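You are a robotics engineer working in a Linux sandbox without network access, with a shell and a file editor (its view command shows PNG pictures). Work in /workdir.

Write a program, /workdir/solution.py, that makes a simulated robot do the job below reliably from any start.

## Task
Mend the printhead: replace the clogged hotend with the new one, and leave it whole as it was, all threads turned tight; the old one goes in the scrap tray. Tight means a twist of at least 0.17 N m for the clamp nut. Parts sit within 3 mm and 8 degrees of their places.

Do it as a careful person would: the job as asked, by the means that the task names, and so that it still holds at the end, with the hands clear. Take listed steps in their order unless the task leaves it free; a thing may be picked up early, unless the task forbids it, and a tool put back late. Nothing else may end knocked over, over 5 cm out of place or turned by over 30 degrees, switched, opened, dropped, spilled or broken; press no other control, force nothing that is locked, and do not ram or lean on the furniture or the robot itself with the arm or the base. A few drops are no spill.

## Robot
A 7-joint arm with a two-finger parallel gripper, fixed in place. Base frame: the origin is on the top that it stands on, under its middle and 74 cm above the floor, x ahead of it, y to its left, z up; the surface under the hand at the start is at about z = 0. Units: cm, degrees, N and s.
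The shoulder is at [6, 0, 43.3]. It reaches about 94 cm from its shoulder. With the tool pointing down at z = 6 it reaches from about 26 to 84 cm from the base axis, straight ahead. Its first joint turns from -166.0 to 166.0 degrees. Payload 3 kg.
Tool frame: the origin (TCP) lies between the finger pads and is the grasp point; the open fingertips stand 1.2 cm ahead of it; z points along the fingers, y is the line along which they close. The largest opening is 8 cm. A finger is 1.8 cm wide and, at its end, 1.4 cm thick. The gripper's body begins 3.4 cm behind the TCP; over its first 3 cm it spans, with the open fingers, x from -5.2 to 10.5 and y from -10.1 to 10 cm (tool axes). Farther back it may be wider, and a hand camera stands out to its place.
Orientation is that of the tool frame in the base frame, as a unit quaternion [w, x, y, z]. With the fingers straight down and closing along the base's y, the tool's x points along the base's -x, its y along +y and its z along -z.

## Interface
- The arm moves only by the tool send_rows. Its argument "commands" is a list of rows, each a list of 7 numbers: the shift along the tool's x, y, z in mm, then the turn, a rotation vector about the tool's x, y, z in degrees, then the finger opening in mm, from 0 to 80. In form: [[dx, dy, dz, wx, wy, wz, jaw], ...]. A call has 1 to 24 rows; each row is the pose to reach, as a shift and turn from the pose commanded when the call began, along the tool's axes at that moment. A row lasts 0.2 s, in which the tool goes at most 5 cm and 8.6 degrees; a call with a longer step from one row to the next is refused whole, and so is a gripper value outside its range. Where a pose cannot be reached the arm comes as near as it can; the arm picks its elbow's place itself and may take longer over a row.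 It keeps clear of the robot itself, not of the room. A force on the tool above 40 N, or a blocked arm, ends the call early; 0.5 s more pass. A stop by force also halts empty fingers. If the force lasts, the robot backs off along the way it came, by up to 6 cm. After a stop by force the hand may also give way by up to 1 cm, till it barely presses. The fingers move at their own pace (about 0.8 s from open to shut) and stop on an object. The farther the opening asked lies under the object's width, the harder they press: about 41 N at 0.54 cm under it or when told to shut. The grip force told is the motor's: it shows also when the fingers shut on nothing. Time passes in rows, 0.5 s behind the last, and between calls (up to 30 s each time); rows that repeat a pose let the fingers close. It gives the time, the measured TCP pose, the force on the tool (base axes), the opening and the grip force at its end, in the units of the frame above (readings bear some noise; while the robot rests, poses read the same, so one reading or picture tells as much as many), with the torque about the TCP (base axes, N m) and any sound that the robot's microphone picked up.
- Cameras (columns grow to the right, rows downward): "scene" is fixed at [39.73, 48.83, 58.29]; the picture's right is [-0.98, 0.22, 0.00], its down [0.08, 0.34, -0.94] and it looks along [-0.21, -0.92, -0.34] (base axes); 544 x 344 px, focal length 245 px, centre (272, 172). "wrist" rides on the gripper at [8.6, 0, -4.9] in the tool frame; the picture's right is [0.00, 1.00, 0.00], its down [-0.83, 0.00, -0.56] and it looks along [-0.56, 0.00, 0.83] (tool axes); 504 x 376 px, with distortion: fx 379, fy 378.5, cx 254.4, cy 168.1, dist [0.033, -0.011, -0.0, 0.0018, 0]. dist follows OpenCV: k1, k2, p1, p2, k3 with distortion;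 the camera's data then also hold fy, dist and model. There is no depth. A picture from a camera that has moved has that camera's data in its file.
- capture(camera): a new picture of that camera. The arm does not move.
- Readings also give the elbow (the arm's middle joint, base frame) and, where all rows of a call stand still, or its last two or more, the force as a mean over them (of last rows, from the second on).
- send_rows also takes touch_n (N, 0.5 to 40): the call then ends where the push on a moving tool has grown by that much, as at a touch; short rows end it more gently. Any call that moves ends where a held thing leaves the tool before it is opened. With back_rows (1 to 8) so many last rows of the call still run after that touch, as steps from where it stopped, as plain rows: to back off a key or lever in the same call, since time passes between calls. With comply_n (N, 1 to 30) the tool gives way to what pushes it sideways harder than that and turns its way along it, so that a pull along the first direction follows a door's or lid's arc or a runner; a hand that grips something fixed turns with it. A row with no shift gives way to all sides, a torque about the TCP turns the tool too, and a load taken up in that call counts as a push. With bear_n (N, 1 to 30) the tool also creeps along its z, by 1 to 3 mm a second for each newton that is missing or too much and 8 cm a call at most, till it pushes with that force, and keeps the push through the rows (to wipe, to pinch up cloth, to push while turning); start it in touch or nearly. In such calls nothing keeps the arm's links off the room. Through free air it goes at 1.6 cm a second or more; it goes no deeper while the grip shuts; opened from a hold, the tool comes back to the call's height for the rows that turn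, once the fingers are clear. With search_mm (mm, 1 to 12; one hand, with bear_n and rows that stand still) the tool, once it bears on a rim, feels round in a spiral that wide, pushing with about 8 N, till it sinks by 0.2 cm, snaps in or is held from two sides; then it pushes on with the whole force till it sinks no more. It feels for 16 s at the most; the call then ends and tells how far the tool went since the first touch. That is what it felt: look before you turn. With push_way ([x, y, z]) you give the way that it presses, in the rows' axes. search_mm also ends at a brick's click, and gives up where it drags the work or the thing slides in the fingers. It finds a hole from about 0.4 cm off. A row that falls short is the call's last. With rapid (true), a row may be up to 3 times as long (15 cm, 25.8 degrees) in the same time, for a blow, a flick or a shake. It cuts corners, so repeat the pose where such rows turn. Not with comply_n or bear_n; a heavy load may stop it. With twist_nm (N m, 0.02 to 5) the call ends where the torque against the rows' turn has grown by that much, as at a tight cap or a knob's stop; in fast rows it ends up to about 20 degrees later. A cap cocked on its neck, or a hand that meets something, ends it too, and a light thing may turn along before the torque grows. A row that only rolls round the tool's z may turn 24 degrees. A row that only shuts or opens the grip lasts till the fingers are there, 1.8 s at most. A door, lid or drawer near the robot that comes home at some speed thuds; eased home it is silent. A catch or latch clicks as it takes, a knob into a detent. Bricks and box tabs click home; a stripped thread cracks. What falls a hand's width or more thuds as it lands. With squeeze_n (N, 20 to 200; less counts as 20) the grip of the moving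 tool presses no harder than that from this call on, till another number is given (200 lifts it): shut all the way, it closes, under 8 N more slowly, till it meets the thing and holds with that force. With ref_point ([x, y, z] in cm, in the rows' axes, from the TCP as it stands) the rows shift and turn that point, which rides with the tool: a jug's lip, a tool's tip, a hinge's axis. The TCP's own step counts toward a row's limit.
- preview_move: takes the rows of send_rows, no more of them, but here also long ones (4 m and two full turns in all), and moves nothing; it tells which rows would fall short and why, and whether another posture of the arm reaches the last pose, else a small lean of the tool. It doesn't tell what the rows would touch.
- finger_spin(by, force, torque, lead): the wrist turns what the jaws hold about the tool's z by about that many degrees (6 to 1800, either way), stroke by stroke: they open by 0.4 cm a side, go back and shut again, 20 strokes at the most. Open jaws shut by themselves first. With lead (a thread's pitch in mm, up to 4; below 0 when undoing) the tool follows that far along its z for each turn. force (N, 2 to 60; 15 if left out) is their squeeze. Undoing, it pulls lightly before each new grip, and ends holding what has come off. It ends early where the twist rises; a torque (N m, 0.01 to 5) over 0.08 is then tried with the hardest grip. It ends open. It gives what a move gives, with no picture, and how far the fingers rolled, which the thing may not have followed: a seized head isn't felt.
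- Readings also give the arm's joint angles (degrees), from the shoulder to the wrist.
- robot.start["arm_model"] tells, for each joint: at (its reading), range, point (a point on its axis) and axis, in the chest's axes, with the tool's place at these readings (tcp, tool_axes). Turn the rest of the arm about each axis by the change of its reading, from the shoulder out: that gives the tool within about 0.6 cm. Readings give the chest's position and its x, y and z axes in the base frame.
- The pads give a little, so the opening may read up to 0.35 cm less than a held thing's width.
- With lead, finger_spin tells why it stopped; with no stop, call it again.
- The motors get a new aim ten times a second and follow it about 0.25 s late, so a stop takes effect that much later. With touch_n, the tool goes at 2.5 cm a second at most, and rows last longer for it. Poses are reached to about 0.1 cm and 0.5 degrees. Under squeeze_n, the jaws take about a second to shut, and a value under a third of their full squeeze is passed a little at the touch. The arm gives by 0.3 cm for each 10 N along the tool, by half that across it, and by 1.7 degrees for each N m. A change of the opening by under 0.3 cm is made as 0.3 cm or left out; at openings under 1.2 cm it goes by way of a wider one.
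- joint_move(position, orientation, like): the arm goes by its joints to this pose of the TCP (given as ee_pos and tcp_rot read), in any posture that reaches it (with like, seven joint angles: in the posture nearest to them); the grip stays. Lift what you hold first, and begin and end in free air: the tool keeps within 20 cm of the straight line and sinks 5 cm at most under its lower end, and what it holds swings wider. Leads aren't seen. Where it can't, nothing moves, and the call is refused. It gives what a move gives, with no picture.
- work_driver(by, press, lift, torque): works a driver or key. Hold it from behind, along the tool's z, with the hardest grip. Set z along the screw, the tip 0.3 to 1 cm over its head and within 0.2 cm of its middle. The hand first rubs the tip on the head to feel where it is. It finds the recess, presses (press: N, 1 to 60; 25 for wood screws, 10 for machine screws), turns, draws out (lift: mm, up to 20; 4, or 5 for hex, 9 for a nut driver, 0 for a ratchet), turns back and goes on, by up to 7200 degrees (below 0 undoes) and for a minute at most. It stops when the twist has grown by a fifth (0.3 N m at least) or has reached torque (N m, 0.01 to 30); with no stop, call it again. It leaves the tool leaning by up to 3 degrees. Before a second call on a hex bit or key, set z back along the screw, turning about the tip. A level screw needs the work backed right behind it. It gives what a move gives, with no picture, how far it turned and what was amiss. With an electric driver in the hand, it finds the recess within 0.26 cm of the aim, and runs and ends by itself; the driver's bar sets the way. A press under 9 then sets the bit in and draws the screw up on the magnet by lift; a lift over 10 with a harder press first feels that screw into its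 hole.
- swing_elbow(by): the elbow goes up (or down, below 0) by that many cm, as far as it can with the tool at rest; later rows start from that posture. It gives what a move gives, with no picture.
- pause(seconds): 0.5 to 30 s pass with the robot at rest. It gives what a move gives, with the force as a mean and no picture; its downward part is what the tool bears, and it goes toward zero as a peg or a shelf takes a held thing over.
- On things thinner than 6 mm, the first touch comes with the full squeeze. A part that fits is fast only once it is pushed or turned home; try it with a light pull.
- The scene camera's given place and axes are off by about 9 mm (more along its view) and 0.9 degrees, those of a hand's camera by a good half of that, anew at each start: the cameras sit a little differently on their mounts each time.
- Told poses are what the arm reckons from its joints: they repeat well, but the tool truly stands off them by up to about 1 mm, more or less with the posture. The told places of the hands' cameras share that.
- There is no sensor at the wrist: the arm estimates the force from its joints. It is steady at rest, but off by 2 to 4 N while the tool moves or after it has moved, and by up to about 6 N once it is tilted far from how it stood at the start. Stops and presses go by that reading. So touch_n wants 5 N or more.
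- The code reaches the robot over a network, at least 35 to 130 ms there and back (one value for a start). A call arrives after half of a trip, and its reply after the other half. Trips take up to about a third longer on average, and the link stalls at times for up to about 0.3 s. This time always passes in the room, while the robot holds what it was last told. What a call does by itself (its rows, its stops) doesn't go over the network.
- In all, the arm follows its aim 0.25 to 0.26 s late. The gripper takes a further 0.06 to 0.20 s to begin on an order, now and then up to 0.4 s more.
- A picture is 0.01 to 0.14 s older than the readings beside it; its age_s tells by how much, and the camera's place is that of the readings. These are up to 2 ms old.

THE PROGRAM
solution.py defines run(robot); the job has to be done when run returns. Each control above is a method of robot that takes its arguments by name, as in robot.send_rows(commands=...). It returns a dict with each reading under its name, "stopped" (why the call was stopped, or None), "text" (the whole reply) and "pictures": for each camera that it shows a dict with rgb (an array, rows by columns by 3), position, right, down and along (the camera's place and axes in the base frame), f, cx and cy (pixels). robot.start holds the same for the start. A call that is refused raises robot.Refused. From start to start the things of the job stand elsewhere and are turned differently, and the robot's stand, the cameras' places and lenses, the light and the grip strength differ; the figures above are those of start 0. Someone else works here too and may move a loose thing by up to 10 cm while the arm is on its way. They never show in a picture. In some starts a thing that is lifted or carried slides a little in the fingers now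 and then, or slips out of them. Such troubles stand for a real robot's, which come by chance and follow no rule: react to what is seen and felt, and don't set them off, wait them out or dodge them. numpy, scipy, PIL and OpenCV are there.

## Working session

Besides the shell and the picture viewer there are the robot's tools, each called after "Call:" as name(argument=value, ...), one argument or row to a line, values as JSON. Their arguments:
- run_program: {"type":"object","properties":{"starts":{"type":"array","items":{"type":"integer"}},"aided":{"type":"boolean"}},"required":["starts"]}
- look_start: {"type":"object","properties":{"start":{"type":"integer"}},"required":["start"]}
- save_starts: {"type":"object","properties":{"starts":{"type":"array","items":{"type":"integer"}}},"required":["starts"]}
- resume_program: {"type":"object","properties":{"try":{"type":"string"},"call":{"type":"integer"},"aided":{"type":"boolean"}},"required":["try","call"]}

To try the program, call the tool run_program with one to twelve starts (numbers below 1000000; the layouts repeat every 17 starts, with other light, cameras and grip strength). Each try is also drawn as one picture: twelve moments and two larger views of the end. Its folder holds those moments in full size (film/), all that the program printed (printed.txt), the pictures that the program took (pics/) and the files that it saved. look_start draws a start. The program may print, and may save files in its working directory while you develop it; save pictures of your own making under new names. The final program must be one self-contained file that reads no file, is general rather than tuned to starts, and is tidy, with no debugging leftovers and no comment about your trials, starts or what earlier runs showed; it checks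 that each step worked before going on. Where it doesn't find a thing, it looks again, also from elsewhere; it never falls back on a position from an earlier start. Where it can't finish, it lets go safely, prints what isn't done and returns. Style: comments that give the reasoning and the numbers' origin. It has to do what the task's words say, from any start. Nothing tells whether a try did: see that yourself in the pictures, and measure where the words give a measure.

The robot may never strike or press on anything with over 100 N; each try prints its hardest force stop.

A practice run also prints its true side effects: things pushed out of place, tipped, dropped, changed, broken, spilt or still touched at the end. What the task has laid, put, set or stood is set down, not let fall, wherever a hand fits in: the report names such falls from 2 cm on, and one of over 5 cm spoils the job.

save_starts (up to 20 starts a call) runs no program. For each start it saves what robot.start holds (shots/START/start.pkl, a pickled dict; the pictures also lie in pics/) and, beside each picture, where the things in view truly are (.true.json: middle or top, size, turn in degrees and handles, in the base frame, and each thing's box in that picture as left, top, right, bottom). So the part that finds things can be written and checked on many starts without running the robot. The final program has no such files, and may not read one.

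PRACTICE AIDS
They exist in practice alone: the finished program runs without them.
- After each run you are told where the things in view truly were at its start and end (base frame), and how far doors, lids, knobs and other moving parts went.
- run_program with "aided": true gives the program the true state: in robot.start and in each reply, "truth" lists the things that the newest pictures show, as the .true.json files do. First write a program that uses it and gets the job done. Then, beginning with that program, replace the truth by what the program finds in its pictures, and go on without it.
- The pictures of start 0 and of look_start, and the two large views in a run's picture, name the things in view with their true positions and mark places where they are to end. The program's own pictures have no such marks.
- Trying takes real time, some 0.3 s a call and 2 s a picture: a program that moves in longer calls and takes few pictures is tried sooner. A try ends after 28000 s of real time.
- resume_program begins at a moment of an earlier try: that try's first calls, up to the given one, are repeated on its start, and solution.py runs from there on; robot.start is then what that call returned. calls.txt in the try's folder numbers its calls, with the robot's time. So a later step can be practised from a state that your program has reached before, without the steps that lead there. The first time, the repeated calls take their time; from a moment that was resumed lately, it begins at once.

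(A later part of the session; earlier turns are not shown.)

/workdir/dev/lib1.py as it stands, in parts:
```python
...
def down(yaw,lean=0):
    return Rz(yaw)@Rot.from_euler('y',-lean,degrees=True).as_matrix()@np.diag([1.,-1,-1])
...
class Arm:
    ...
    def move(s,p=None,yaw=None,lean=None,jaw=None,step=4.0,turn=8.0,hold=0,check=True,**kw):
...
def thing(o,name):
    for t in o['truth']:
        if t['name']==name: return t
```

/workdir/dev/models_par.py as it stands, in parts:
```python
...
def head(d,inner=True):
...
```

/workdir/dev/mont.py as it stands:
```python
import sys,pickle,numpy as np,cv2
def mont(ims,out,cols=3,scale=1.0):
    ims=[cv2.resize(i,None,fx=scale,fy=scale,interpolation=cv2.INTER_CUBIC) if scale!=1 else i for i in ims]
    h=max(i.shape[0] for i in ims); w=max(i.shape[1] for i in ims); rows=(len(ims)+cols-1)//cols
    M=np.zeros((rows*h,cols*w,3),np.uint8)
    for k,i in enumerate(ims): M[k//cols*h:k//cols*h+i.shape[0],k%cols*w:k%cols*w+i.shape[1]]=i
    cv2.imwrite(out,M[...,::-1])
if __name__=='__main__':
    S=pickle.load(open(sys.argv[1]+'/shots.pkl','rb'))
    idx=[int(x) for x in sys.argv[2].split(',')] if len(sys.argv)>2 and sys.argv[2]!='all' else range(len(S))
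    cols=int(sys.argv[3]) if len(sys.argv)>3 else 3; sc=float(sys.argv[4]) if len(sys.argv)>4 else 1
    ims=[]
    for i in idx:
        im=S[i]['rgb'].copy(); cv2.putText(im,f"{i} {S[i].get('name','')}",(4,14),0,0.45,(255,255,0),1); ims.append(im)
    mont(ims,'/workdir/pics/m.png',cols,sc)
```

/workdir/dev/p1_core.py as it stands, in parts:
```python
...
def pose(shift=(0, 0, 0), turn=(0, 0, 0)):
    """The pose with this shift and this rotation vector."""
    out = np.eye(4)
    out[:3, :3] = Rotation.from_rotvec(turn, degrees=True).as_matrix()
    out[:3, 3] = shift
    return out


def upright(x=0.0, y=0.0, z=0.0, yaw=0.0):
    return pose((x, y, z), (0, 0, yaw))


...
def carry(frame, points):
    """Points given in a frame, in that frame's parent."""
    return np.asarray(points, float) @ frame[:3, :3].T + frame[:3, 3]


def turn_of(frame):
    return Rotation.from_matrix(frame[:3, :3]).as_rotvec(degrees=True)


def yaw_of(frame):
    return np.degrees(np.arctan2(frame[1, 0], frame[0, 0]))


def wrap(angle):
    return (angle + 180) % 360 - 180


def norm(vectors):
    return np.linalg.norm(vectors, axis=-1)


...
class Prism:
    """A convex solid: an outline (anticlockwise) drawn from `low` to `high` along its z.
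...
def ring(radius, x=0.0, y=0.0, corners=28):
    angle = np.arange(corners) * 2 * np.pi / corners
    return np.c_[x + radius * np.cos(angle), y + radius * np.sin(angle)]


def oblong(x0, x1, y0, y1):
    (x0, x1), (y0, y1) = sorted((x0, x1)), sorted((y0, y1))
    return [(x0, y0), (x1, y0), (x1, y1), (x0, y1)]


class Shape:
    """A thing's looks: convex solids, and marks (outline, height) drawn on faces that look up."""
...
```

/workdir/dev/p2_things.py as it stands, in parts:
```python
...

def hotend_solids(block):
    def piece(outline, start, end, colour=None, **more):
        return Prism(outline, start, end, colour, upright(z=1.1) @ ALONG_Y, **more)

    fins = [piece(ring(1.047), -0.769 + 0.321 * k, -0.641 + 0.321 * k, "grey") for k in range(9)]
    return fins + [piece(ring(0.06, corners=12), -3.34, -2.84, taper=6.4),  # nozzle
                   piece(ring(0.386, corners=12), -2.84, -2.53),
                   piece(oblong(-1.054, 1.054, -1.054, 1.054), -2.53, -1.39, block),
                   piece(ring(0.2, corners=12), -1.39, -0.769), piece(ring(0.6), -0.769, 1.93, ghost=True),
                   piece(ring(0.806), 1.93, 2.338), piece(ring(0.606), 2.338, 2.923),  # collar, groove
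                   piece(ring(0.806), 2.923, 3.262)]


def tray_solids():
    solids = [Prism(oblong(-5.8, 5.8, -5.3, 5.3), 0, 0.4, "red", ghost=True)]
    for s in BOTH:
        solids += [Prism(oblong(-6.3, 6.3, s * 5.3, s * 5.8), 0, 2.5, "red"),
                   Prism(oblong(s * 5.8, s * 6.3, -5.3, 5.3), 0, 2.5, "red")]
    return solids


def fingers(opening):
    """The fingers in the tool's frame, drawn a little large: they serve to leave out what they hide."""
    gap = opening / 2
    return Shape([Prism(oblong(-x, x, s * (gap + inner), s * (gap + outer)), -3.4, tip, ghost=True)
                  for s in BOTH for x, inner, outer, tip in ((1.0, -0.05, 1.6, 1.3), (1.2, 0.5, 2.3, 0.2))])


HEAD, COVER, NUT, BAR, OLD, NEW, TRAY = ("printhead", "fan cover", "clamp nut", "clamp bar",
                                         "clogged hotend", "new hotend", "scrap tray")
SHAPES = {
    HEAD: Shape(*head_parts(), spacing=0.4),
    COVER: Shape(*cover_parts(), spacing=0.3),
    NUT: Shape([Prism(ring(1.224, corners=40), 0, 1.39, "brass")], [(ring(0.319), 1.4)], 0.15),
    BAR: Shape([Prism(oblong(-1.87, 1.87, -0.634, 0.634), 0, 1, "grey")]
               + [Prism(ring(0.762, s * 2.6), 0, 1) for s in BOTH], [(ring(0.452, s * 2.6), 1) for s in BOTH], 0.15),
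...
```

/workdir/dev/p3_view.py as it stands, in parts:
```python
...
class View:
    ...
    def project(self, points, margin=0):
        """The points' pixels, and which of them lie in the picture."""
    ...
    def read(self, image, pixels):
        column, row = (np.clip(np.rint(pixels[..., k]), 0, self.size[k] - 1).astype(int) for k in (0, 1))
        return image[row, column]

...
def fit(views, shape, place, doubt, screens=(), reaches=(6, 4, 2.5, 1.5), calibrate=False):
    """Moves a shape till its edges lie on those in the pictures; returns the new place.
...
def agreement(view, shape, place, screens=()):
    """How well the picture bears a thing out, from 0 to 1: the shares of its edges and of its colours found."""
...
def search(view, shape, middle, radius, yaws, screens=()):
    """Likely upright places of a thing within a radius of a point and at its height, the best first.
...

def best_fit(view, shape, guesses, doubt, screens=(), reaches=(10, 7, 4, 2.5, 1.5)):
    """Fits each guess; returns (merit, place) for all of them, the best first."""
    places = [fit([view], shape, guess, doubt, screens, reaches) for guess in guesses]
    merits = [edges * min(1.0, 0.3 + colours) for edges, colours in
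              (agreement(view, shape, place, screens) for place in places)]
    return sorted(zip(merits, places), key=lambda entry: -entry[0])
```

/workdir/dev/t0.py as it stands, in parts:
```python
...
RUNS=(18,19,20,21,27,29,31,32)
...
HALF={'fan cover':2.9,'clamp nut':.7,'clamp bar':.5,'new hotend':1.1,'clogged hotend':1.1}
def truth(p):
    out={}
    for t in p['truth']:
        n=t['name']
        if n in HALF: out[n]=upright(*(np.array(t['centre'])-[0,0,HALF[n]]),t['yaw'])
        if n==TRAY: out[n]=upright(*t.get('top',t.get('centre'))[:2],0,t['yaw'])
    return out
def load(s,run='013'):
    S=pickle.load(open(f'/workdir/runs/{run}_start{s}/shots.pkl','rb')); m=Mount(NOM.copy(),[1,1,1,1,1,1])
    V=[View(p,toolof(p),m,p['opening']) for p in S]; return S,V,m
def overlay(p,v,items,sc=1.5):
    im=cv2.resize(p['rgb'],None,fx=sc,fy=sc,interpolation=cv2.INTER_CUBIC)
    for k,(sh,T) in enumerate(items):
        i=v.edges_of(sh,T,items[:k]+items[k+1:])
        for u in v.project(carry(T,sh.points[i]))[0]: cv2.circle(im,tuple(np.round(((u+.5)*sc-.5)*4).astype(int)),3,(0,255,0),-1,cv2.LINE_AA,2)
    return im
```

```bash
cd /workdir/dev; cat > t4.py <<'E'
exec(open('t0.py').read())
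CAL=pickle.load(open('cal.pkl','rb'))
ims=[]
def crop(im,v,T,sc,w=330):
    u=(v.project(carry(T,[0,0,1.]))[0]*sc).astype(int); x=np.clip(u[0]-w//2,0,im.shape[1]-w); y=np.clip(u[1]-w//2,0,im.shape[0]-w); return im[y:y+w,x:x+w]
for s,i,n,sc in ((18,34,NEW,2.5),(19,34,NEW,2.5),(27,34,NEW,2.5),(20,35,NEW,1.7),(19,25,BAR,2.3),(19,42,BAR,1.5),(20,33,OLD,2.3),(20,33,TRAY,0.9),(20,0,TRAY,2.6),(20,49,NUT,3)):
    S,V,m=load(s); m.frame,H=CAL[s]; p,v=S[i],V[i]; T=truth(p)[n]
    P=fit([v],SHAPES[n],T,[1,1,0,0,0,10],reaches=(4,2.5,1.5,1.5)); e=inv(T)@P
    print(s,i,n,e[:3,3],turn_of(e),np.round(agreement(v,SHAPES[n],P),2))
    ims+=[crop(overlay(p,v,[],sc),v,P,sc),crop(overlay(p,v,[(SHAPES[n],P)],sc),v,P,sc)]
mont(ims,'../pics/m.png',6)
E
python3 t4.py
```

```text
18 34 new hotend [-0.03 -0.04  0.  ] [0.   0.   0.36] [0.68 0.82]
19 34 new hotend [ 0.07 -0.06  0.  ] [0.   0.   0.07] [0.64 0.83]
27 34 new hotend [-0.03  0.03  0.  ] [ 0.    0.   -0.71] [0.72 0.82]
20 35 new hotend [ 0.02 -0.02  0.  ] [0.   0.   0.16] [0.6  0.83]
19 25 clamp bar [-0.02 -0.    0.  ] [0.   0.   0.21] [0.72 1.  ]
19 42 clamp bar [-0.03 -0.    0.  ] [0.  0.  0.3] [0.69 1.  ]
20 33 clogged hotend [-0.18  0.04  0.  ] [ 0.    0.   -0.34] [0.61 0.79]
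20 33 scrap tray [0.  0.1 0. ] [ 0.    0.   -0.27] [0.38 0.94]
20 0 scrap tray [0.2  0.27 0.  ] [ 0.    0.   -1.71] [0.5  0.98]
20 49 clamp nut [-0.1  -0.08  0.  ] [0.   0.   0.92] [0.69 0.74]
```

View /workdir/pics/m.png

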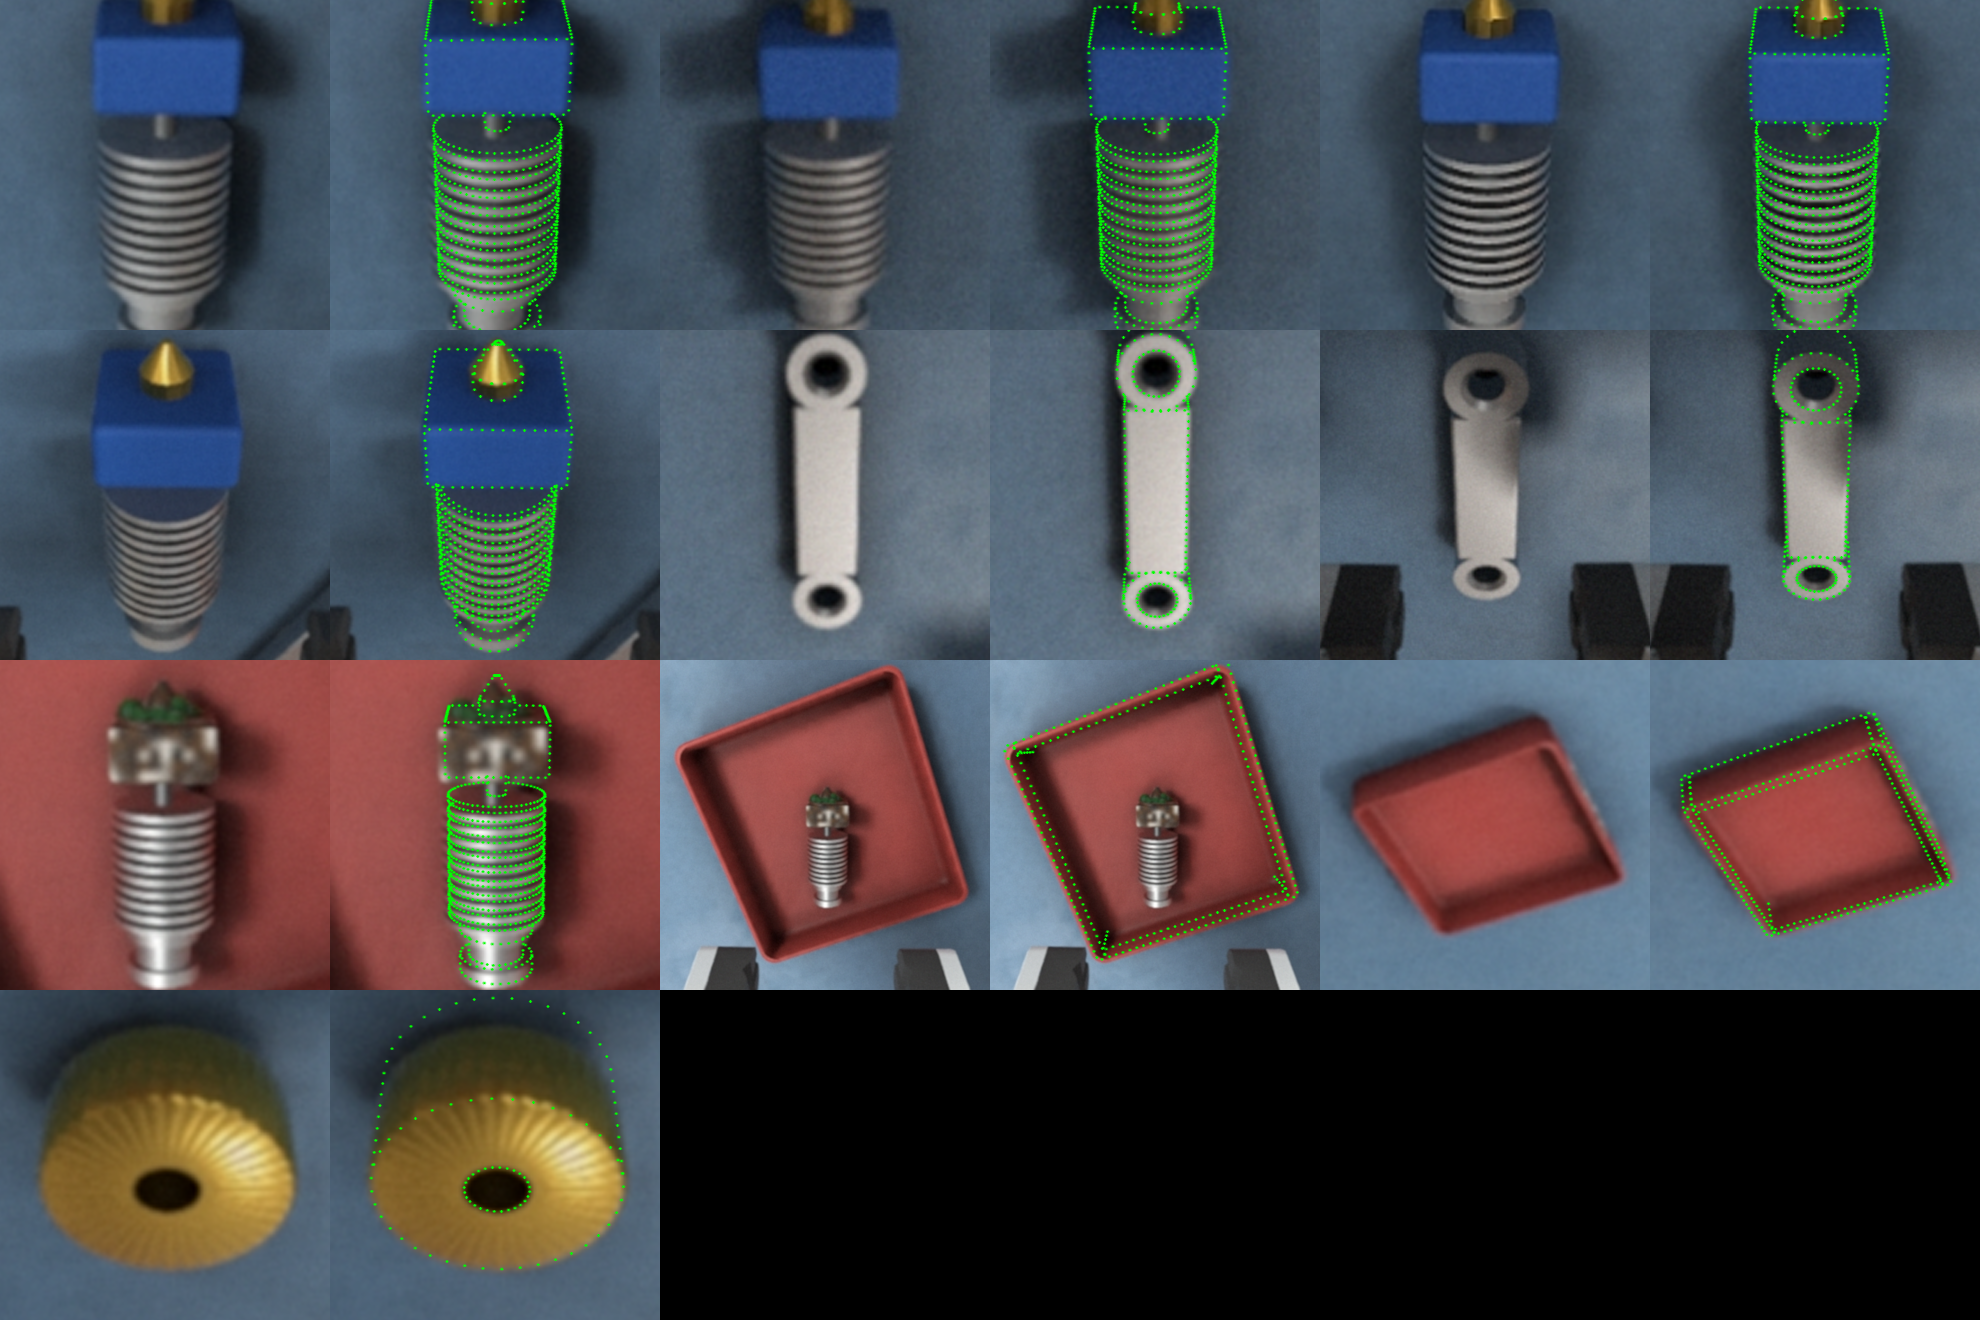

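```bash
cd /workdir/dev; python3 - <<'E'
s=open('p2_things.py').read()
a=s.index('    fins = [piece'); b=s.index('def tray_solids')
s=s[:a]+'''    # The nine fins count as one cylinder: drawn singly, they would match one pitch (3.2 mm) off as well.
    return [piece(ring(0.06, corners=12), -3.34, -2.84, taper=6.4), piece(ring(0.386, corners=12), -2.84, -2.53),
            piece(oblong(-1.054, 1.054, -1.054, 1.054), -2.53, -1.39, block),
            piece(ring(0.2, corners=12), -1.39, -0.769), piece(ring(1.047), -0.769, 1.93, "grey"),
            piece(ring(0.806), 1.93, 2.338), piece(ring(0.606), 2.338, 2.923), piece(ring(0.806), 2.923, 3.262)]


'''+s[b:]
s=s.replace('''def hotend_solids(block):
''','''def hotend_solids(block):
    """Nozzle, heater block, neck, fins, collar, groove and collar, one after the other along y."""
''')
s=s.replace("oblong(-6.3, 6.3, s * 5.3, s * 5.8)","oblong(-6.5, 6.5, s * 5.4, s * 6.0)").replace("oblong(s * 5.8, s * 6.3, -5.3, 5.3)","oblong(s * 5.9, s * 6.5, -5.4, 5.4)").replace("oblong(-5.8, 5.8, -5.3, 5.3)","oblong(-5.9, 5.9, -5.4, 5.4)")
s=s.replace('''Shape([Prism(ring(1.224, corners=40), 0, 1.39, "brass")], [(ring(0.319), 1.4)], 0.15)''','''Shape([Prism(ring(1.224, corners=40), 0.39, 1.39, "brass"), Prism(ring(0.6), 0, 0.39, ghost=True)],
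               [(ring(0.319), 1.4)], 0.15)''')
open('p2_things.py','w').write(s)
s=open('p3_view.py').read()
a=s.index('def best_fit')
s=s[:a]+'''def best_fit(view, shape, guesses, doubt, screens=(), reaches=(8, 5, 3, 2, 1.5)):
    """The (merit, place) of the best fit from these guesses; the merit runs from 0 to 1.

    A fit can stick at a neighbouring edge, so the best one is tried again from around where it ended.
    """
    def judged(guess, reaches):
        place = fit([view], shape, guess, doubt, screens, reaches)
        edges, colours = agreement(view, shape, place, screens)
        return edges * min(1.0, 0.3 + colours), place

    best = max((judged(guess, reaches) for guess in guesses), key=lambda entry: entry[0], default=(0.0, None))
    if best[0] < 0.1:
        return best
    nudge = np.minimum(doubt, [0.2, 0.2, 0.2, 5, 5, 5])
    for _ in range(3):
        moves = [sign * nudge * axis for axis in np.eye(6)[nudge > 0.1] for sign in (-1, 1)]
        other = max((judged(best[1] @ pose(move[:3], move[3:]), (5, 3, 2, 1.5)) for move in moves),
                    key=lambda entry: entry[0], default=best)
        if other[0] < best[0] + 0.02:
            break
        best = other
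    return best
'''
open('p3_view.py','w').write(s)
E
cat > t3.py <<'E'
exec(open('t0.py').read())
CAL=pickle.load(open('cal.pkl','rb'))
YAWS={NUT:[0],BAR:range(0,180,10),TRAY:range(0,180,10),COVER:range(0,180,10),NEW:range(0,360,10),OLD:range(0,360,10)}
res={}
for s in RUNS:
    S,V,m=load(s); m.frame,H=CAL[s]
    for i,(p,v) in enumerate(zip(S,V)):
        if not (p['name'].startswith(('pre','left','near','overview')) or i==1): continue
        TT=truth(p)
        for n,T in TT.items():
            if not (n in p['name'] or (i<1 and n==TRAY) or (i==1 and n==NEW)): continue
            if T[2,3]>1: continue
            scr=[(SHAPES[HEAD],H)]+[(SHAPES[o],P) for o,P in TT.items() if o!=n]; t=time.time()
            G=search(v,SHAPES[n],T[:3,3]+[2,2,0],12,YAWS[n],scr); mm,P=best_fit(v,SHAPES[n],G,[1,1,0,0,0,10*(n!=NUT)],scr)
            per=360 if n in(NEW,OLD) else 180
            if P is None: continue
            res.setdefault((n,p['name'][:4]),[]).append(f"{s}:{mm:.2f},{10*norm((P-T)[:2,3]):.1f}mm,{(yaw_of(P)-yaw_of(T)+per/2)%per-per/2 if n!=NUT else 0:.1f}")
for k in sorted(res): print(k,' '.join(res[k]))
E
time python3 t3.py
```

```text
('clamp bar', 'left') 18:0.67,0.8mm,-0.2 19:0.72,0.2mm,0.2 20:0.76,1.2mm,-0.1 27:0.82,1.1mm,-0.4 29:0.85,0.3mm,0.2 31:0.78,0.7mm,0.0 32:0.68,0.3mm,-0.2
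('clamp bar', 'near') 18:0.57,1.1mm,0.0 19:0.69,0.3mm,0.3 20:0.67,0.5mm,-0.1 27:0.71,0.9mm,-0.3 29:0.69,0.3mm,0.1 31:0.63,0.5mm,-0.1 32:0.59,0.7mm,-0.1
('clamp bar', 'pre ') 18:0.68,1.0mm,-0.2 19:0.74,0.2mm,0.3 20:0.78,1.1mm,-0.1 27:0.83,1.2mm,-0.3 29:0.84,0.1mm,0.1 31:0.81,0.5mm,-0.1 32:0.69,0.6mm,-0.1
('clamp nut', 'left') 18:0.80,1.2mm,0.0 19:0.80,1.0mm,0.0 20:0.76,1.5mm,0.0 21:0.83,0.5mm,0.0 27:0.86,0.9mm,0.0 29:0.83,0.7mm,0.0 31:0.75,0.7mm,0.0 32:0.84,0.5mm,0.0
('clamp nut', 'near') 18:0.77,1.3mm,0.0 19:0.73,5.1mm,0.0 19:0.76,0.2mm,0.0 20:0.81,1.2mm,0.0 27:0.86,1.0mm,0.0 29:0.87,0.3mm,0.0 31:0.83,1.0mm,0.0 32:0.77,0.6mm,0.0
('clamp nut', 'pre ') 18:0.78,1.0mm,0.0 19:0.83,0.9mm,0.0 19:0.79,0.4mm,0.0 19:0.81,0.4mm,0.0 20:0.75,1.9mm,0.0 27:0.85,0.7mm,0.0 29:0.82,0.5mm,0.0 31:0.78,0.6mm,0.0 32:0.86,0.6mm,0.0
('clogged hotend', 'left') 18:0.48,12.0mm,4.2 19:0.45,14.0mm,2.7 20:0.59,2.6mm,-0.1 27:0.49,7.1mm,179.8 29:0.48,7.3mm,178.5 31:0.14,86.6mm,134.8 32:0.54,3.7mm,179.6
('fan cover', 'left') 18:0.81,1.2mm,-0.5 19:0.74,0.5mm,0.4 20:0.88,1.9mm,-0.2 21:0.91,0.7mm,-0.1 27:0.90,1.3mm,-0.7 29:0.87,0.7mm,-0.4 31:0.86,0.4mm,-0.2 32:0.84,0.1mm,-0.3
('fan cover', 'near') 18:0.89,1.3mm,-0.4 19:0.64,1.2mm,0.7 20:0.77,1.9mm,0.1 27:0.36,15.5mm,-0.4 29:0.93,0.6mm,-0.3 31:0.42,24.9mm,89.9 32:0.52,31.9mm,-0.2
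('fan cover', 'pre ') 18:0.82,1.5mm,-0.4 19:0.90,1.0mm,0.2 20:0.81,1.7mm,-0.2 27:0.90,1.2mm,-0.5 29:0.90,0.6mm,-0.3 31:0.84,0.3mm,-0.1 32:0.85,0.5mm,-0.4
('new hotend', 'cal') 18:0.70,1.1mm,-0.2 20:0.62,0.3mm,-0.4
('new hotend', 'near') 18:0.54,0.6mm,-0.7 19:0.52,0.5mm,0.2 20:0.54,0.7mm,-0.3 27:0.61,0.4mm,-1.7 29:0.53,0.5mm,1.8 31:0.55,0.6mm,0.3 32:0.29,11.5mm,-2.5
('new hotend', 'pre ') 18:0.38,6.4mm,2.7 19:0.59,0.9mm,0.1 20:0.63,0.7mm,0.1 27:0.68,0.4mm,-0.7 29:0.42,6.1mm,-0.2 31:0.29,12.1mm,-6.6 32:0.43,7.5mm,-2.5 32:0.42,6.2mm,-1.3
('scrap tray', 'over') 18:0.53,5.6mm,0.4 19:0.51,2.9mm,2.3 20:0.51,5.4mm,-0.6 21:0.56,4.8mm,-0.7 27:0.59,4.6mm,-0.4 29:0.58,4.6mm,-0.9 31:0.51,3.8mm,-0.2 32:0.59,5.7mm,-0.4
real	2m43.296s
user	2m40.444s
sys	0m1.049s
```

```bash
cd /workdir/dev; python3 - <<'E'
s=open('p2_things.py').read()
a=s.index('    # The nine fins'); b=s.index('def tray_solids')
s=s[:a]+'''    return [piece(ring(0.06, corners=12), -3.34, -2.84, taper=6.4), piece(ring(0.386, corners=12), -2.84, -2.53),
            piece(oblong(-1.054, 1.054, -1.054, 1.054), -2.53, -1.39, block),
            piece(ring(0.2, corners=12), -1.39, -0.769), piece(ring(0.6), -0.769, 1.93, ghost=True),
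            *(piece(ring(1.047, corners=20), -0.769 + 0.321 * k, -0.641 + 0.321 * k, "grey") for k in range(9)),
            piece(ring(0.806), 1.93, 2.338), piece(ring(0.606), 2.338, 2.923), piece(ring(0.806), 2.923, 3.262)]


'''+s[b:]
open('p2_things.py','w').write(s)
s=open('p3_view.py').read()
s=s.replace("return edges * min(1.0, 0.3 + colours), place","return edges * (0.2 + 0.8 * colours), place")
s=s.replace("nudge = np.minimum(doubt, [0.2, 0.2, 0.2, 5, 5, 5])","nudge = np.minimum(doubt, [0.2, 0.3, 0.2, 5, 5, 5])  # A hotend's fins repeat every 0.32 cm along y.")
s=s.replace("(5, 3, 2, 1.5)) for move","(4, 2.5, 1.5, 1.5)) for move").replace("best[0] + 0.02","best[0] + 0.01")
open('p3_view.py','w').write(s)
E
sed -i 's/            if T\[2,3\]>1: continue/            if T[2,3]>1 or n not in (NEW,OLD): continue/' t3.py; time python3 t3.py
```

```text
('clogged hotend', 'left') 18:0.43,11.3mm,171.9 19:0.47,5.8mm,0.6 20:0.51,3.9mm,-0.6 27:0.46,10.9mm,176.9 29:0.55,0.9mm,-0.2 31:0.43,11.5mm,-177.7 32:0.46,12.9mm,179.0
('new hotend', 'cal') 18:0.58,1.1mm,0.6 20:0.46,3.4mm,-11.5
('new hotend', 'near') 18:0.49,0.8mm,1.1 19:0.43,1.0mm,-1.0 20:0.50,0.3mm,0.3 27:0.58,0.4mm,-0.1 29:0.54,0.7mm,0.1 31:0.45,1.8mm,1.3 32:0.56,0.3mm,0.7
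('new hotend', 'pre ') 18:0.57,0.6mm,0.3 19:0.55,1.0mm,0.1 20:0.54,0.8mm,0.1 27:0.62,0.4mm,-0.7 29:0.60,0.4mm,-0.2 31:0.51,1.6mm,-0.3 32:0.61,1.0mm,0.0 32:0.58,1.6mm,0.7
real	1m38.361s
user	1m31.028s
sys	0m0.983s
```

```bash
cd /workdir/dev; cat > t5.py <<'E'
exec(open('t0.py').read())
CAL=pickle.load(open('cal.pkl','rb'))
DOWN=pose(turn=(180,0,0))
res={}; ims=[]
for s in RUNS:
    S,V,m=load(s); m.frame,H=CAL[s]
    for i,(p,v) in enumerate(zip(S,V)):
        if p['name'] not in('gripped','over','down','lifted','off') or p['opening']<0.5: continue
        TT=truth(p); tool=v.carrier
        n=min((n for n in TT if n!=TRAY),key=lambda n:norm(carry(TT[n],[0,0,HALF[n]])-carry(tool,[0,0,0.9]))+(0 if abs({COVER:5.6,NUT:2.4,BAR:1.2,OLD:2.05,NEW:2.05}[n]-p['opening'])<.15 else 9))
        T=TT[n]; rel=inv(H)@T; near=norm((rel-SEATS[n])[:2,3])<0.5
        if not near: continue
        scr=[(SHAPES[o],P) for o,P in TT.items() if o!=n]
        Hf=fit([v],SHAPES[HEAD],H,[.2,.2,.03,0,0,.5],scr+[(SHAPES[n],T)],reaches=(5,3,2,1.5))
        # in-hand prior: centred between the fingers
        I=inv(tool)@T; I[1,3]=0; yaw=-90 if n in(OLD,NEW) else 0; I[:3,:3]=(DOWN@upright(yaw=-yaw))[:3,:3]
        d=[.03,.3,.03,.5,.3,.3] if yaw else [.3,.03,.03,.3,.5,.3]
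        mm,P=best_fit(v,SHAPES[n],[tool@I],d,scr+[(SHAPES[HEAD],Hf)],reaches=(6,4,2.5,1.5))
        e=inv(SEATS[n])@inv(Hf)@P; et=inv(SEATS[n])@inv(truth(S[0])[COVER]@upright(z=-2.2))@T
        res.setdefault((n,p['name'],i>35),[]).append(np.r_[s,mm*10,agreement(v,SHAPES[HEAD],Hf,scr+[(SHAPES[n],P)])[0]*10,e[:3,3]*10,turn_of(e),et[:3,3]*10,(inv(H)@Hf)[:2,3]*10])
        if s==19 and p['name']=='over': ims.append(overlay(p,v,[(SHAPES[n],P),(SHAPES[HEAD],Hf)]+scr,1.6))
np.set_printoptions(precision=1,suppress=True,linewidth=200)
for k in sorted(res):
    if k[1] in('gripped','down','off'): print(k); print(np.array(res[k]))
mont(ims,'../pics/m.png',2)
E
python3 t5.py
```

```text
('clamp bar', 'down', True)
[[18.   6.1  6.3 -0.4  0.3 11.1  0.   0.3  0.4  0.   1.  11.  -0.5  0.1]
 [19.   5.7  6.1 -0.9 -0.4 11.1  0.1  0.1  0.   0.  -0.1 11.  -0.5 -0.1]
 [20.   6.3  6.6 -0.3 -0.4  0.1 -0.2  0.   0.  -0.  -0.1  0.  -0.4 -0.1]
 [27.   7.   7.  -0.   0.1 11.1 -0.2  0.1  0.1  0.  -0.1 11.  -0.8  0.4]
 [29.   6.4  6.9 -0.3  0.  11.9 -0.   0.   0.  -0.  -0.1 12.  -0.  -0. ]
 [31.   7.1  6.7 -0.  -0.6  3.   0.2 -0.3  0.3  0.   0.   3.  -0.4  0.2]
 [32.   6.7  6.7  0.1  0.3  0.3 -0.   0.1 -0.3  0.   0.   0.  -0.4 -0.1]]
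('clamp bar', 'gripped', False)
[[18.   5.8  6.5 -0.2  0.5  0.2  0.   0.2  0.2  0.   1.   0.  -0.4 -0.1]
 [19.   6.4  6.3 -0.1 -0.6  0.2  0.2  0.1 -0.4  0.  -0.1  0.  -0.1  0. ]
 [20.   7.   6.5  0.2 -0.6  0.   0.1 -0.1  0.1 -0.  -0.1  0.  -0.6  0.1]
 [21.   7.2  6.7  0.5  0.1  0.2 -0.1  0.   0.   1.   0.   0.  -0.2  0.1]
 [27.   7.5  6.7  0.6 -0.2  0.1  0.2 -0.   0.5  0.  -0.1  0.  -0.7  0.6]
 [29.   6.2  6.3  0.2  0.   0.2 -0.1  0.2  0.5  0.7  0.6  0.  -0.1  0.1]
 [31.   6.8  6.8  0.4 -0.5  0.1 -0.3 -0.6  0.2  0.   0.   0.  -0.4  0.2]
 [32.   6.7  6.6  0.4 -0.7  0.3 -0.  -0.   0.1  0.   0.   0.  -0.7 -0. ]]
('clamp nut', 'down', True)
[[18.   6.7  5.7 -0.8  0.5 10.7 -0.  -1.2  0.2 -1.   1.  11.   0.  -0. ]
 [19.   5.8  6.7 -0.5 -0.3  5.9 -0.5 -0.6 -0.7  0.2  0.6  6.   0.  -0.2]
 [20.   5.8  5.8 -0.9  0.1  5.8  0.2 -0.2  0.   0.2  0.6  6.  -0.1  0.1]
 [27.   6.4  6.7 -0.6 -0.   5.9 -0.2 -0.1  0.3  0.2 -0.8  6.  -0.2  0.5]
 [29.   6.6  5.8 -0.8 -0.2  6.  -0.  -0.5  0.4  0.2 -0.8  6.  -0.1  0.1]
 [31.   6.5  6.  -0.8  0.   5.8 -0.1 -0.5 -0.2  0.  -0.   6.   0.1  0.2]
 [32.   5.6  6.1 -0.8 -0.1  5.8 -0.1 -0.1  0.3  0.   0.   6.  -0.  -0.1]]
('clamp nut', 'off', False)
[[  18.     5.9    7.3    0.7    0.1   10.6    0.5   -0.8 -149.8    0.     0.    11.    -0.1    0.9]
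 [  19.     6.7    6.6    0.1    0.1   10.8    0.8    2.  -119.3    0.2   -0.8   11.     0.     0. ]
 [  20.     5.7    6.6   -0.1   -0.1   11.    -0.4   -0.1 -159.9    0.2    0.6   11.    -0.3    0.2]
 [  21.     6.5    6.8    0.4   -0.3   10.9   -0.1    0.2 -149.5    0.     0.    11.     0.6    0.4]
 [  27.     6.     6.7    0.6   -0.2   11.7    0.1   -1.1 -148.9    0.9   -0.1   12.     0.4    0.4]
 [  29.     6.1    7.3   -0.3   -0.4   11.1    1.7    1.6 -169.     0.2   -0.8   11.     0.1    0.1]
 [  31.     6.4    6.9    0.4   -0.1   10.9   -1.3    0.5 -159.     0.    -0.    11.     0.1    0.2]
 [  32.     5.2    7.3   -0.1   -0.3   10.9   -0.4    0.9 -158.5    0.     0.    11.     0.5   -0.2]]
('clogged hotend', 'gripped', False)
[[18.   4.3  5.6  1.  -0.2 -0.3 -0.7  0.3  0.1  1.  -0.8  0.  -0.4  0.5]
 [19.   4.9  6.   0.2 -1.6  0.  -0.6 -0.2 -0.6 -0.  -0.8  0.   0.2 -0.4]
 [20.   4.6  6.2 -0.3 -0.9  0.3 -0.7 -0.1  0.4 -0.  -0.8  0.  -0.   0.3]
 [27.   5.4  7.5  0.8 -0.4  0.4 -0.9  0.2  0.4  0.7 -0.1  0.   0.1  0.4]
 [29.   5.   6.8 -0.3 -0.8 -0.1 -1.   0.  -0.1 -0.  -0.8  0.  -0.2  0. ]
 [31.   4.   6.4  0.4  0.1 -0.2  0.2  0.   0.1  0.   0.2  0.  -0.3  0.2]
 [32.   5.   7.1  0.  -1.5  0.1 -0.5 -0.  -0.3  0.  -0.8  0.   0.1  0.1]]
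('fan cover', 'down', True)
[[18.   7.2  6.9  0.2  0.   0.9 -0.1 -0.1 -0.3  0.   0.   1.  -0.5  0.2]
 [19.   7.   5.6 -0.5 -0.5  4.8 -0.2  0.5 -0.6 -0.7 -0.7  5.  -0.4 -0.1]
 [20.   7.3  6.6  0.4 -0.3  1.3 -0.3  0.2 -0.2 -0.   0.   1.  -0.5 -0. ]
 [27.   8.5  6.9  0.4 -0.1  1.3 -0.4  0.2  0.1  0.  -0.   1.  -0.5  0.4]
 [29.   2.3  6.4  1.  -0.   1.1 -0.  -0.4  0.1 -0.   0.   1.  -0.2 -0.3]
 [31.   6.6  7.2 -0.4  0.   4.7 -0.   0.3 -0.1 -1.   0.   5.  -0.6  0.2]
 [32.   8.   6.9  1.3 -0.5  1.3 -0.3 -0.1 -0.1  0.   0.   1.  -0.7  0.1]]
('fan cover', 'gripped', False)
[[18.   6.8  6.9  0.7 -0.   0.1 -0.4 -0.1 -0.1  0.   0.   0.  -0.3 -0.1]
 [19.   7.1  6.1  0.2 -0.2  0.   0.   0.4 -0.   0.  -0.   0.  -0.4  0.1]
 [20.   7.4  6.5  0.5  0.2  0.  -0.1  0.2 -0.4 -0.   0.   0.  -0.5  0.1]
 [21.   2.5  7.1  0.5 -0.2 -0.  -0.2  0.1 -0.   0.   0.   0.  -0.3 -0.1]
 [27.   7.6  6.6  0.7 -0.2  0.3 -0.2  0.3  0.4  0.  -0.   0.  -0.7  0.1]
 [29.   2.4  6.8  0.6 -0.1  0.2  0.1 -0.1  0.3 -0.   0.   0.  -0.2  0.1]
 [31.   6.4  7.1  0.4 -0.3  0.  -0.1  0.1  0.   0.   0.   0.  -0.5  0.1]
 [32.   7.7  6.5  1.1 -0.   0.1  0.2 -0.2  0.1  0.   0.   0.  -0.7 -0. ]]
('new hotend', 'down', True)
[[18.   3.6  5.   0.5 -0.3 -0.1 -0.   0.2 -0.1  0.  -0.8  0.  -0.1  0.6]
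 [19.   4.5  5.9 -0.  -0.7 -0.2 -0.1 -0.   0.1 -0.  -0.8  0.   0.1 -0.4]
 [20.   4.   6.  -0.5 -1.2  0.5 -1.4 -0.   0.6 -0.7 -0.1  0.  -0.   0.2]
 [27.   4.6  7.2  0.8 -0.9 -0.  -0.4 -0.1  0.9  0.  -0.8  0.  -0.4 -0.1]
 [29.   4.1  6.6 -0.2  0.  11.  -0.4 -0.1  0.4 -0.   0.6 11.   0.2  0.1]
 [31.   4.   5.9  0.1  0.3 -0.1 -0.3  0.4 -0.1  0.   0.2  0.  -0.4  0.2]
 [32.   4.6  6.8  0.3 -1.8  9.9 -1.2 -0.   0.4  0.  -0.8 10.   0.4  0.2]]
```

View /workdir/pics/m.png

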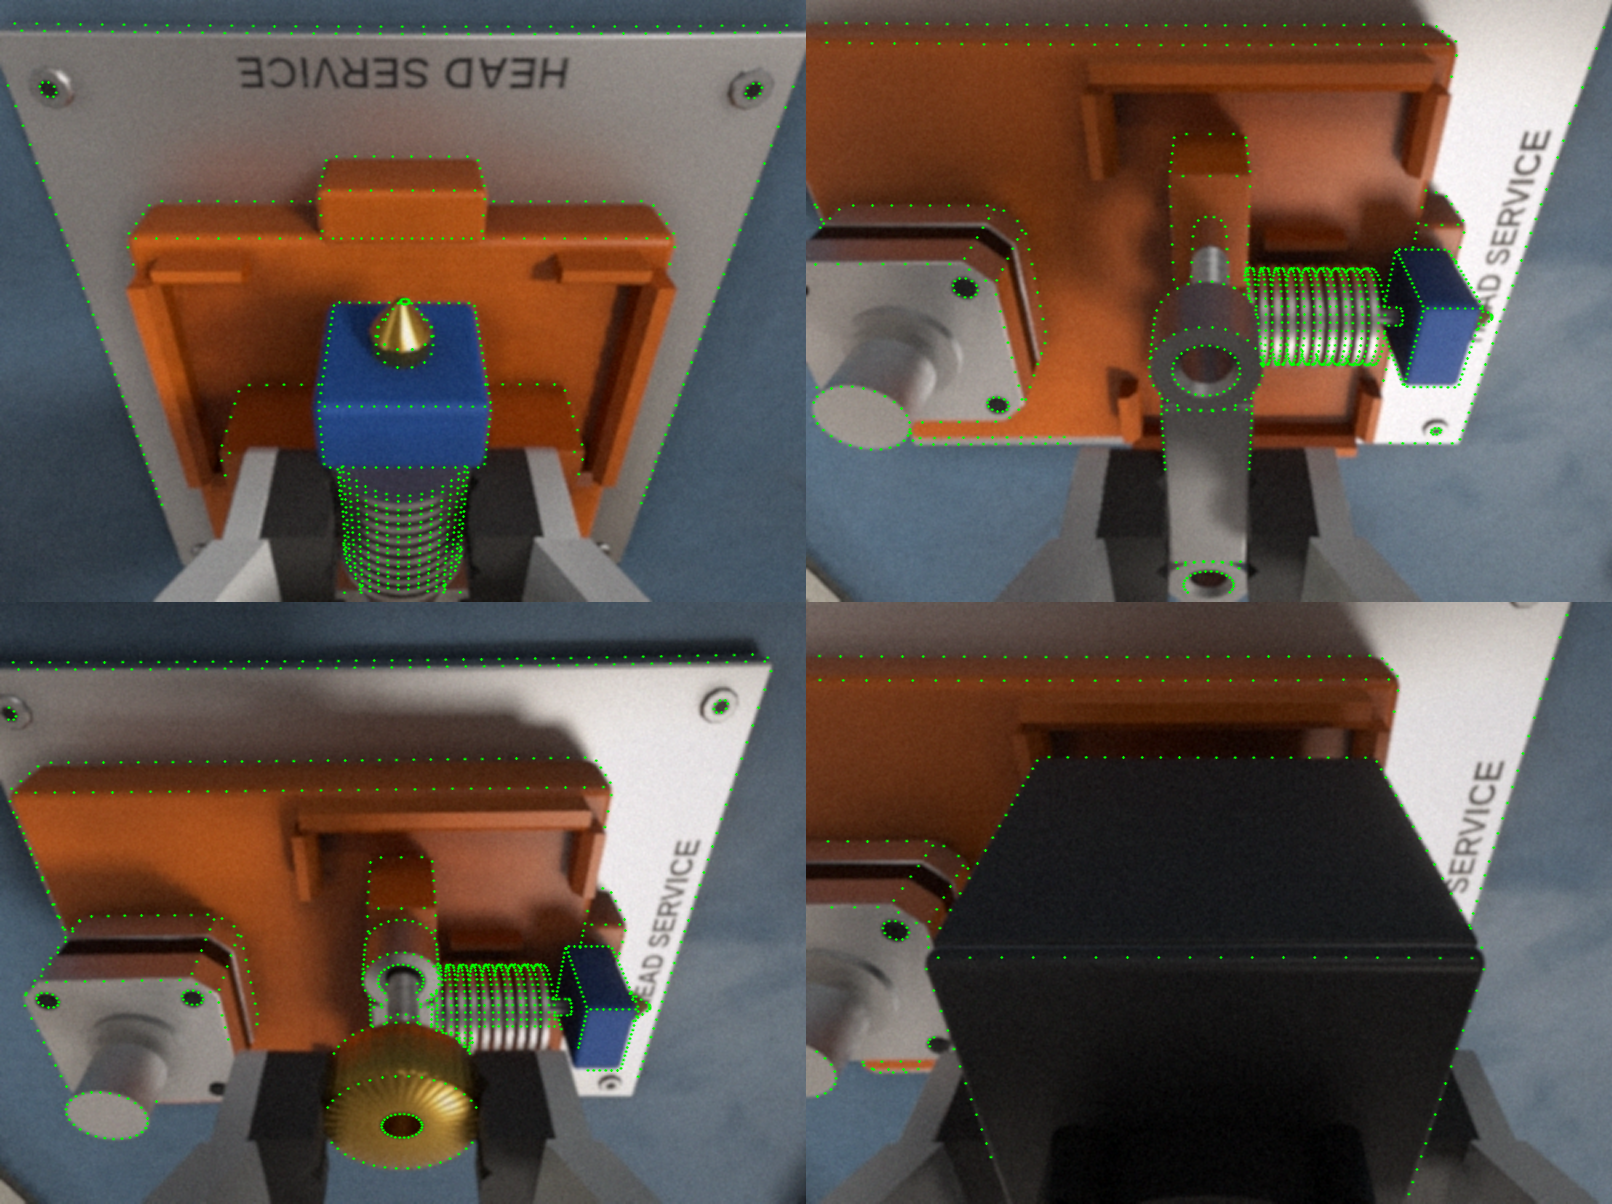

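```bash
cd /workdir/dev; cat > p4_arm.py <<'E'


# --------------------------------------------------------------------- arm

DOWN = pose(turn=(180, 0, 0))  # The fingers straight down, the tool's x along the base's x.
SHOULDER = np.array([6.0, 0.0, 43.3])
TOUCH = 6  # N. The force reading is off by up to 4 N in motion, so a touch can't be told by less.


class Trouble(Exception):
    """A step did not work."""


class Slipped(Trouble):
    """The held thing is no longer between the fingers."""


def raised(frame, by):
    return upright(z=by) @ frame


def azimuth(point):
    return np.degrees(np.arctan2(point[1] - SHOULDER[1], point[0] - SHOULDER[0]))


def split(tool):
    """A tool pose as its heading (about the vertical) and the tilt that is left, a rotation vector."""
    _, _, z, w = Rotation.from_matrix((tool @ DOWN)[:3, :3]).as_quat()
    heading = np.degrees(2 * np.arctan2(z, w))
    return heading, turn_of(upright(yaw=-heading) @ tool @ DOWN)


def wrist_roll(tool):
    """How far the last joint is from the middle of its range (-45, give or take 164) for a tool that points down."""
    return wrap(225 + azimuth(tool[:3, 3]) - split(tool)[0])


def reachable(tool, spare=0.0):
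    """Pointing down, the arm reaches from 26 cm off the base's axis to 78 cm off the shoulder's.

    The outer bound is set by the wrist, some 26 cm behind the fingers, so a lean gains reach.
    """
    wrist = carry(tool, (0, 0, -26))
    return (norm(tool[:2, 3]) > 27 + spare and norm((wrist - SHOULDER)[:2]) < 75 - spare
            and abs(wrist_roll(tool)) < 158 - spare)


class Arm:
    """Moves in base axes. Every call is reckoned from the measured pose, so errors don't add up."""

    def __init__(self, robot):
        self.robot = robot
        self.width = None  # Of the held thing.
        self.jaw = float(np.clip(robot.start["opening"], 0, 8))
        self.note(robot.start)

    def note(self, reply):
        x, y, z, w = np.roll(reply["tcp_rot"], -1)
        self.pose = pose(reply["ee_pos"], Rotation.from_quat([x, y, z, w]).as_rotvec(degrees=True))
        self.force, self.moment = np.array(reply["contact_force"], float), np.array(reply["moment"], float)
        self.opening, self.roll = reply["opening"], reply["joint angles"][6] + 45
        self.stopped, self.heard = reply["stopped"] or "", str(reply.get("heard") or "")
        if self.width and (self.opening < self.width - 0.5 or "left the tool" in self.stopped):
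            self.width = None
            raise Slipped("it slipped out of the fingers")
        return reply

    def way_to(self, goal, count):
        """Evenly spaced poses up to the goal, round the shoulder, with the last joint kept within its range."""
        def polar(tool, roll):
            turn = azimuth(tool[:3, 3])
            return np.r_[norm((tool[:3, 3] - SHOULDER)[:2]), turn, tool[2, 3], 225 + turn - roll, split(tool)[1]]

        start = polar(self.pose, self.roll + wrap(wrist_roll(self.pose) - self.roll))
        end = polar(goal, wrist_roll(goal))
        if abs(wrap(end[3] - start[3])) < 10:  # A small turn is never made the long way round.
            end[3] = start[3] + wrap(end[3] - start[3])
        return [upright(*(SHOULDER + carry(upright(yaw=turn), (out, 0, 0)))[:2], z, heading) @ pose(turn=tilt) @ DOWN
                for out, turn, z, heading, *tilt in np.linspace(start, end, count + 1)[1:]]

    def follow(self, way, step=3.0, **options):
        """Goes through these poses in rows of at most `step` cm and 8 degrees. True if nothing stopped it."""
        poses, last = [], self.pose
        for tool in way:
            change = inv(last) @ tool
            count = int(max(norm(change[:3, 3]) / step, norm(turn_of(change)) / 8)) + 1
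            poses += [last @ pose(change[:3, 3] * k / count, turn_of(change) * k / count) for k in range(1, count + 1)]
            last = tool
        poses.append(last)  # One row at rest lets the tool settle before it is read.
        origin = self.pose
        for first in range(0, len(poses), 24):
            part = [inv(origin) @ tool for tool in poses[first:first + 24]]
            rows = [[float(v) for v in (*(10 * row[:3, 3]), *turn_of(row), 10 * self.jaw)] for row in part]
            self.note(self.robot.send_rows(commands=rows, **options))
            if self.stopped:
                return False
            origin = origin @ part[-1]
        return True

    def go(self, way, step=3.0):
        """Follows a way through free air and checks that the tool got there."""
        if not self.follow(way, step):
            raise Trouble(f"the arm was stopped on its way ({self.stopped})")
        miss = inv(self.pose) @ way[-1]
        if norm(miss[:3, 3]) > 1 or norm(turn_of(miss)) > 4:
            raise Trouble("the arm can't reach where it should go")

    def shift(self, by, step=3.0, **options):
        return self.follow([pose(by) @ self.pose], step, **options)

    def feel(self, goal, step=0.2):
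        """Goes slowly toward the goal until it touches; returns how far above the goal it ended."""
        self.follow([goal], step, touch_n=TOUCH)
        return self.pose[2, 3] - goal[2, 3]

    def set_jaw(self, opening):
        self.jaw = opening
        self.note(self.robot.send_rows(commands=[[0, 0, 0, 0, 0, 0, 10 * opening]], squeeze_n=200))

    def grip(self, width):
        """Shuts the fingers; true if they hold something of that width. The pads give by up to 0.35 cm."""
        self.set_jaw(0.0)
        self.width = width if width - 0.45 < self.opening < width + 0.3 else None
        return self.width is not None

    def release(self, opening):
        self.width = None
        self.set_jaw(opening)

    def spin(self, **options):
        """finger_spin; returns how far the fingers rolled."""
        self.width = None
        reply = self.note(self.robot.finger_spin(**options))
        self.jaw = float(np.clip(self.opening, 0, 8))
        return abs(reply["fingers rolled"])
E
cat > p5_bench.py <<'E'


# ------------------------------------------------------------------- bench


def slab(x0, x1, y0, y1, z):
    x, y = np.meshgrid(np.linspace(x0, x1, int((x1 - x0) / 0.7) + 2), np.linspace(y0, y1, int((y1 - y0) / 0.7) + 2))
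    return np.c_[x.ravel(), y.ravel(), np.full(x.size, z)]


# The underside of the gripper's body and of the camera, in the tool's frame.
PALM = np.vstack([slab(-5.2, 4, -10.1, 10.1, -3.4), slab(4, 10.5, -5, 5, -3.4)])


def hand_points(opening):
    gap = opening / 2
    return np.vstack([PALM, slab(-0.9, 0.9, gap, gap + 1.4, 1.2), slab(-0.9, 0.9, -gap - 1.4, -gap, 1.2)])


class Bench:
    """What stands where: the places of the job's things, and a map of how high all else may reach."""

    CELL, HALF = 0.25, 55  # The map's cell and half its width, in cm.
    UNSEEN = 30.0  # The height taken where no picture shows otherwise; the leaflet has 26.5 cm.

    def __init__(self, head):
        self.places = {HEAD: head, **{name: head @ SEATS[name] for name in (COVER, NUT, BAR, OLD)}}
        self.corner = head[:2, 3] - self.HALF
        self.others = np.full((2 * self.HALF,) * 2, self.UNSEEN, np.float32)

    def screens(self, *without):
        return [(SHAPES[name], place) for name, place in self.places.items() if name not in without]

    def carve(self, view):
        """Lowers the map: a line of sight that ends on bare bench or on a known thing runs through free air."""
        free = view.colours["bench"].astype(np.uint8)
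        known = np.zeros_like(free)
        for shape, place in self.screens():
            for solid in shape.solids:
                pixels, inside = view.project(carry(place, np.vstack([solid.foot, solid.top])))
                if inside.any():
                    cv2.fillConvexPoly(known, cv2.convexHull(np.rint(pixels).astype(np.int32)), 1)
        free = cv2.medianBlur(free | cv2.dilate(known, np.ones((13, 13), np.uint8)), 7)
        free = cv2.morphologyEx(free, cv2.MORPH_OPEN, np.ones((15, 15), np.uint8)) > 0  # Drops blue in drawings.
        rows, columns = np.indices(self.others.shape)
        cells = np.dstack([columns + 0.5, rows + 0.5]) + self.corner
        for z in np.arange(0, self.UNSEEN, 1.5):
            pixels, inside = view.project(np.dstack([cells, np.full(rows.shape, z)]))
            self.others[inside & view.read(free, pixels) & (self.others > z)] = z

    def relief(self, *without, margin=0.5):
        """The height of all but these things, spread sideways by the margin."""
        heights = cv2.resize(self.others, None, fx=1 / self.CELL, fy=1 / self.CELL, interpolation=cv2.INTER_NEAREST)
        for shape, place in self.screens(*without):
            for solid in shape.solids:
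                corners = carry(place, np.vstack([solid.foot, solid.top]))
                outline = cv2.convexHull(((corners[:, :2] - self.corner) / self.CELL).astype(np.int32))
                heights = np.maximum(heights, cv2.fillConvexPoly(np.zeros_like(heights), outline, corners[:, 2].max()))
        size = 2 * round(margin / self.CELL) + 1
        return cv2.dilate(heights, cv2.getStructuringElement(cv2.MORPH_ELLIPSE, (size, size)))

    def room(self, relief, points):
        """How far the lowest of these points is above the relief."""
        column, row = np.clip((points[:, :2] - self.corner) / self.CELL, 0, len(relief) - 1).astype(int).T
        return np.min(points[:, 2] - relief[row, column])
E
```

```text
(no output)
```

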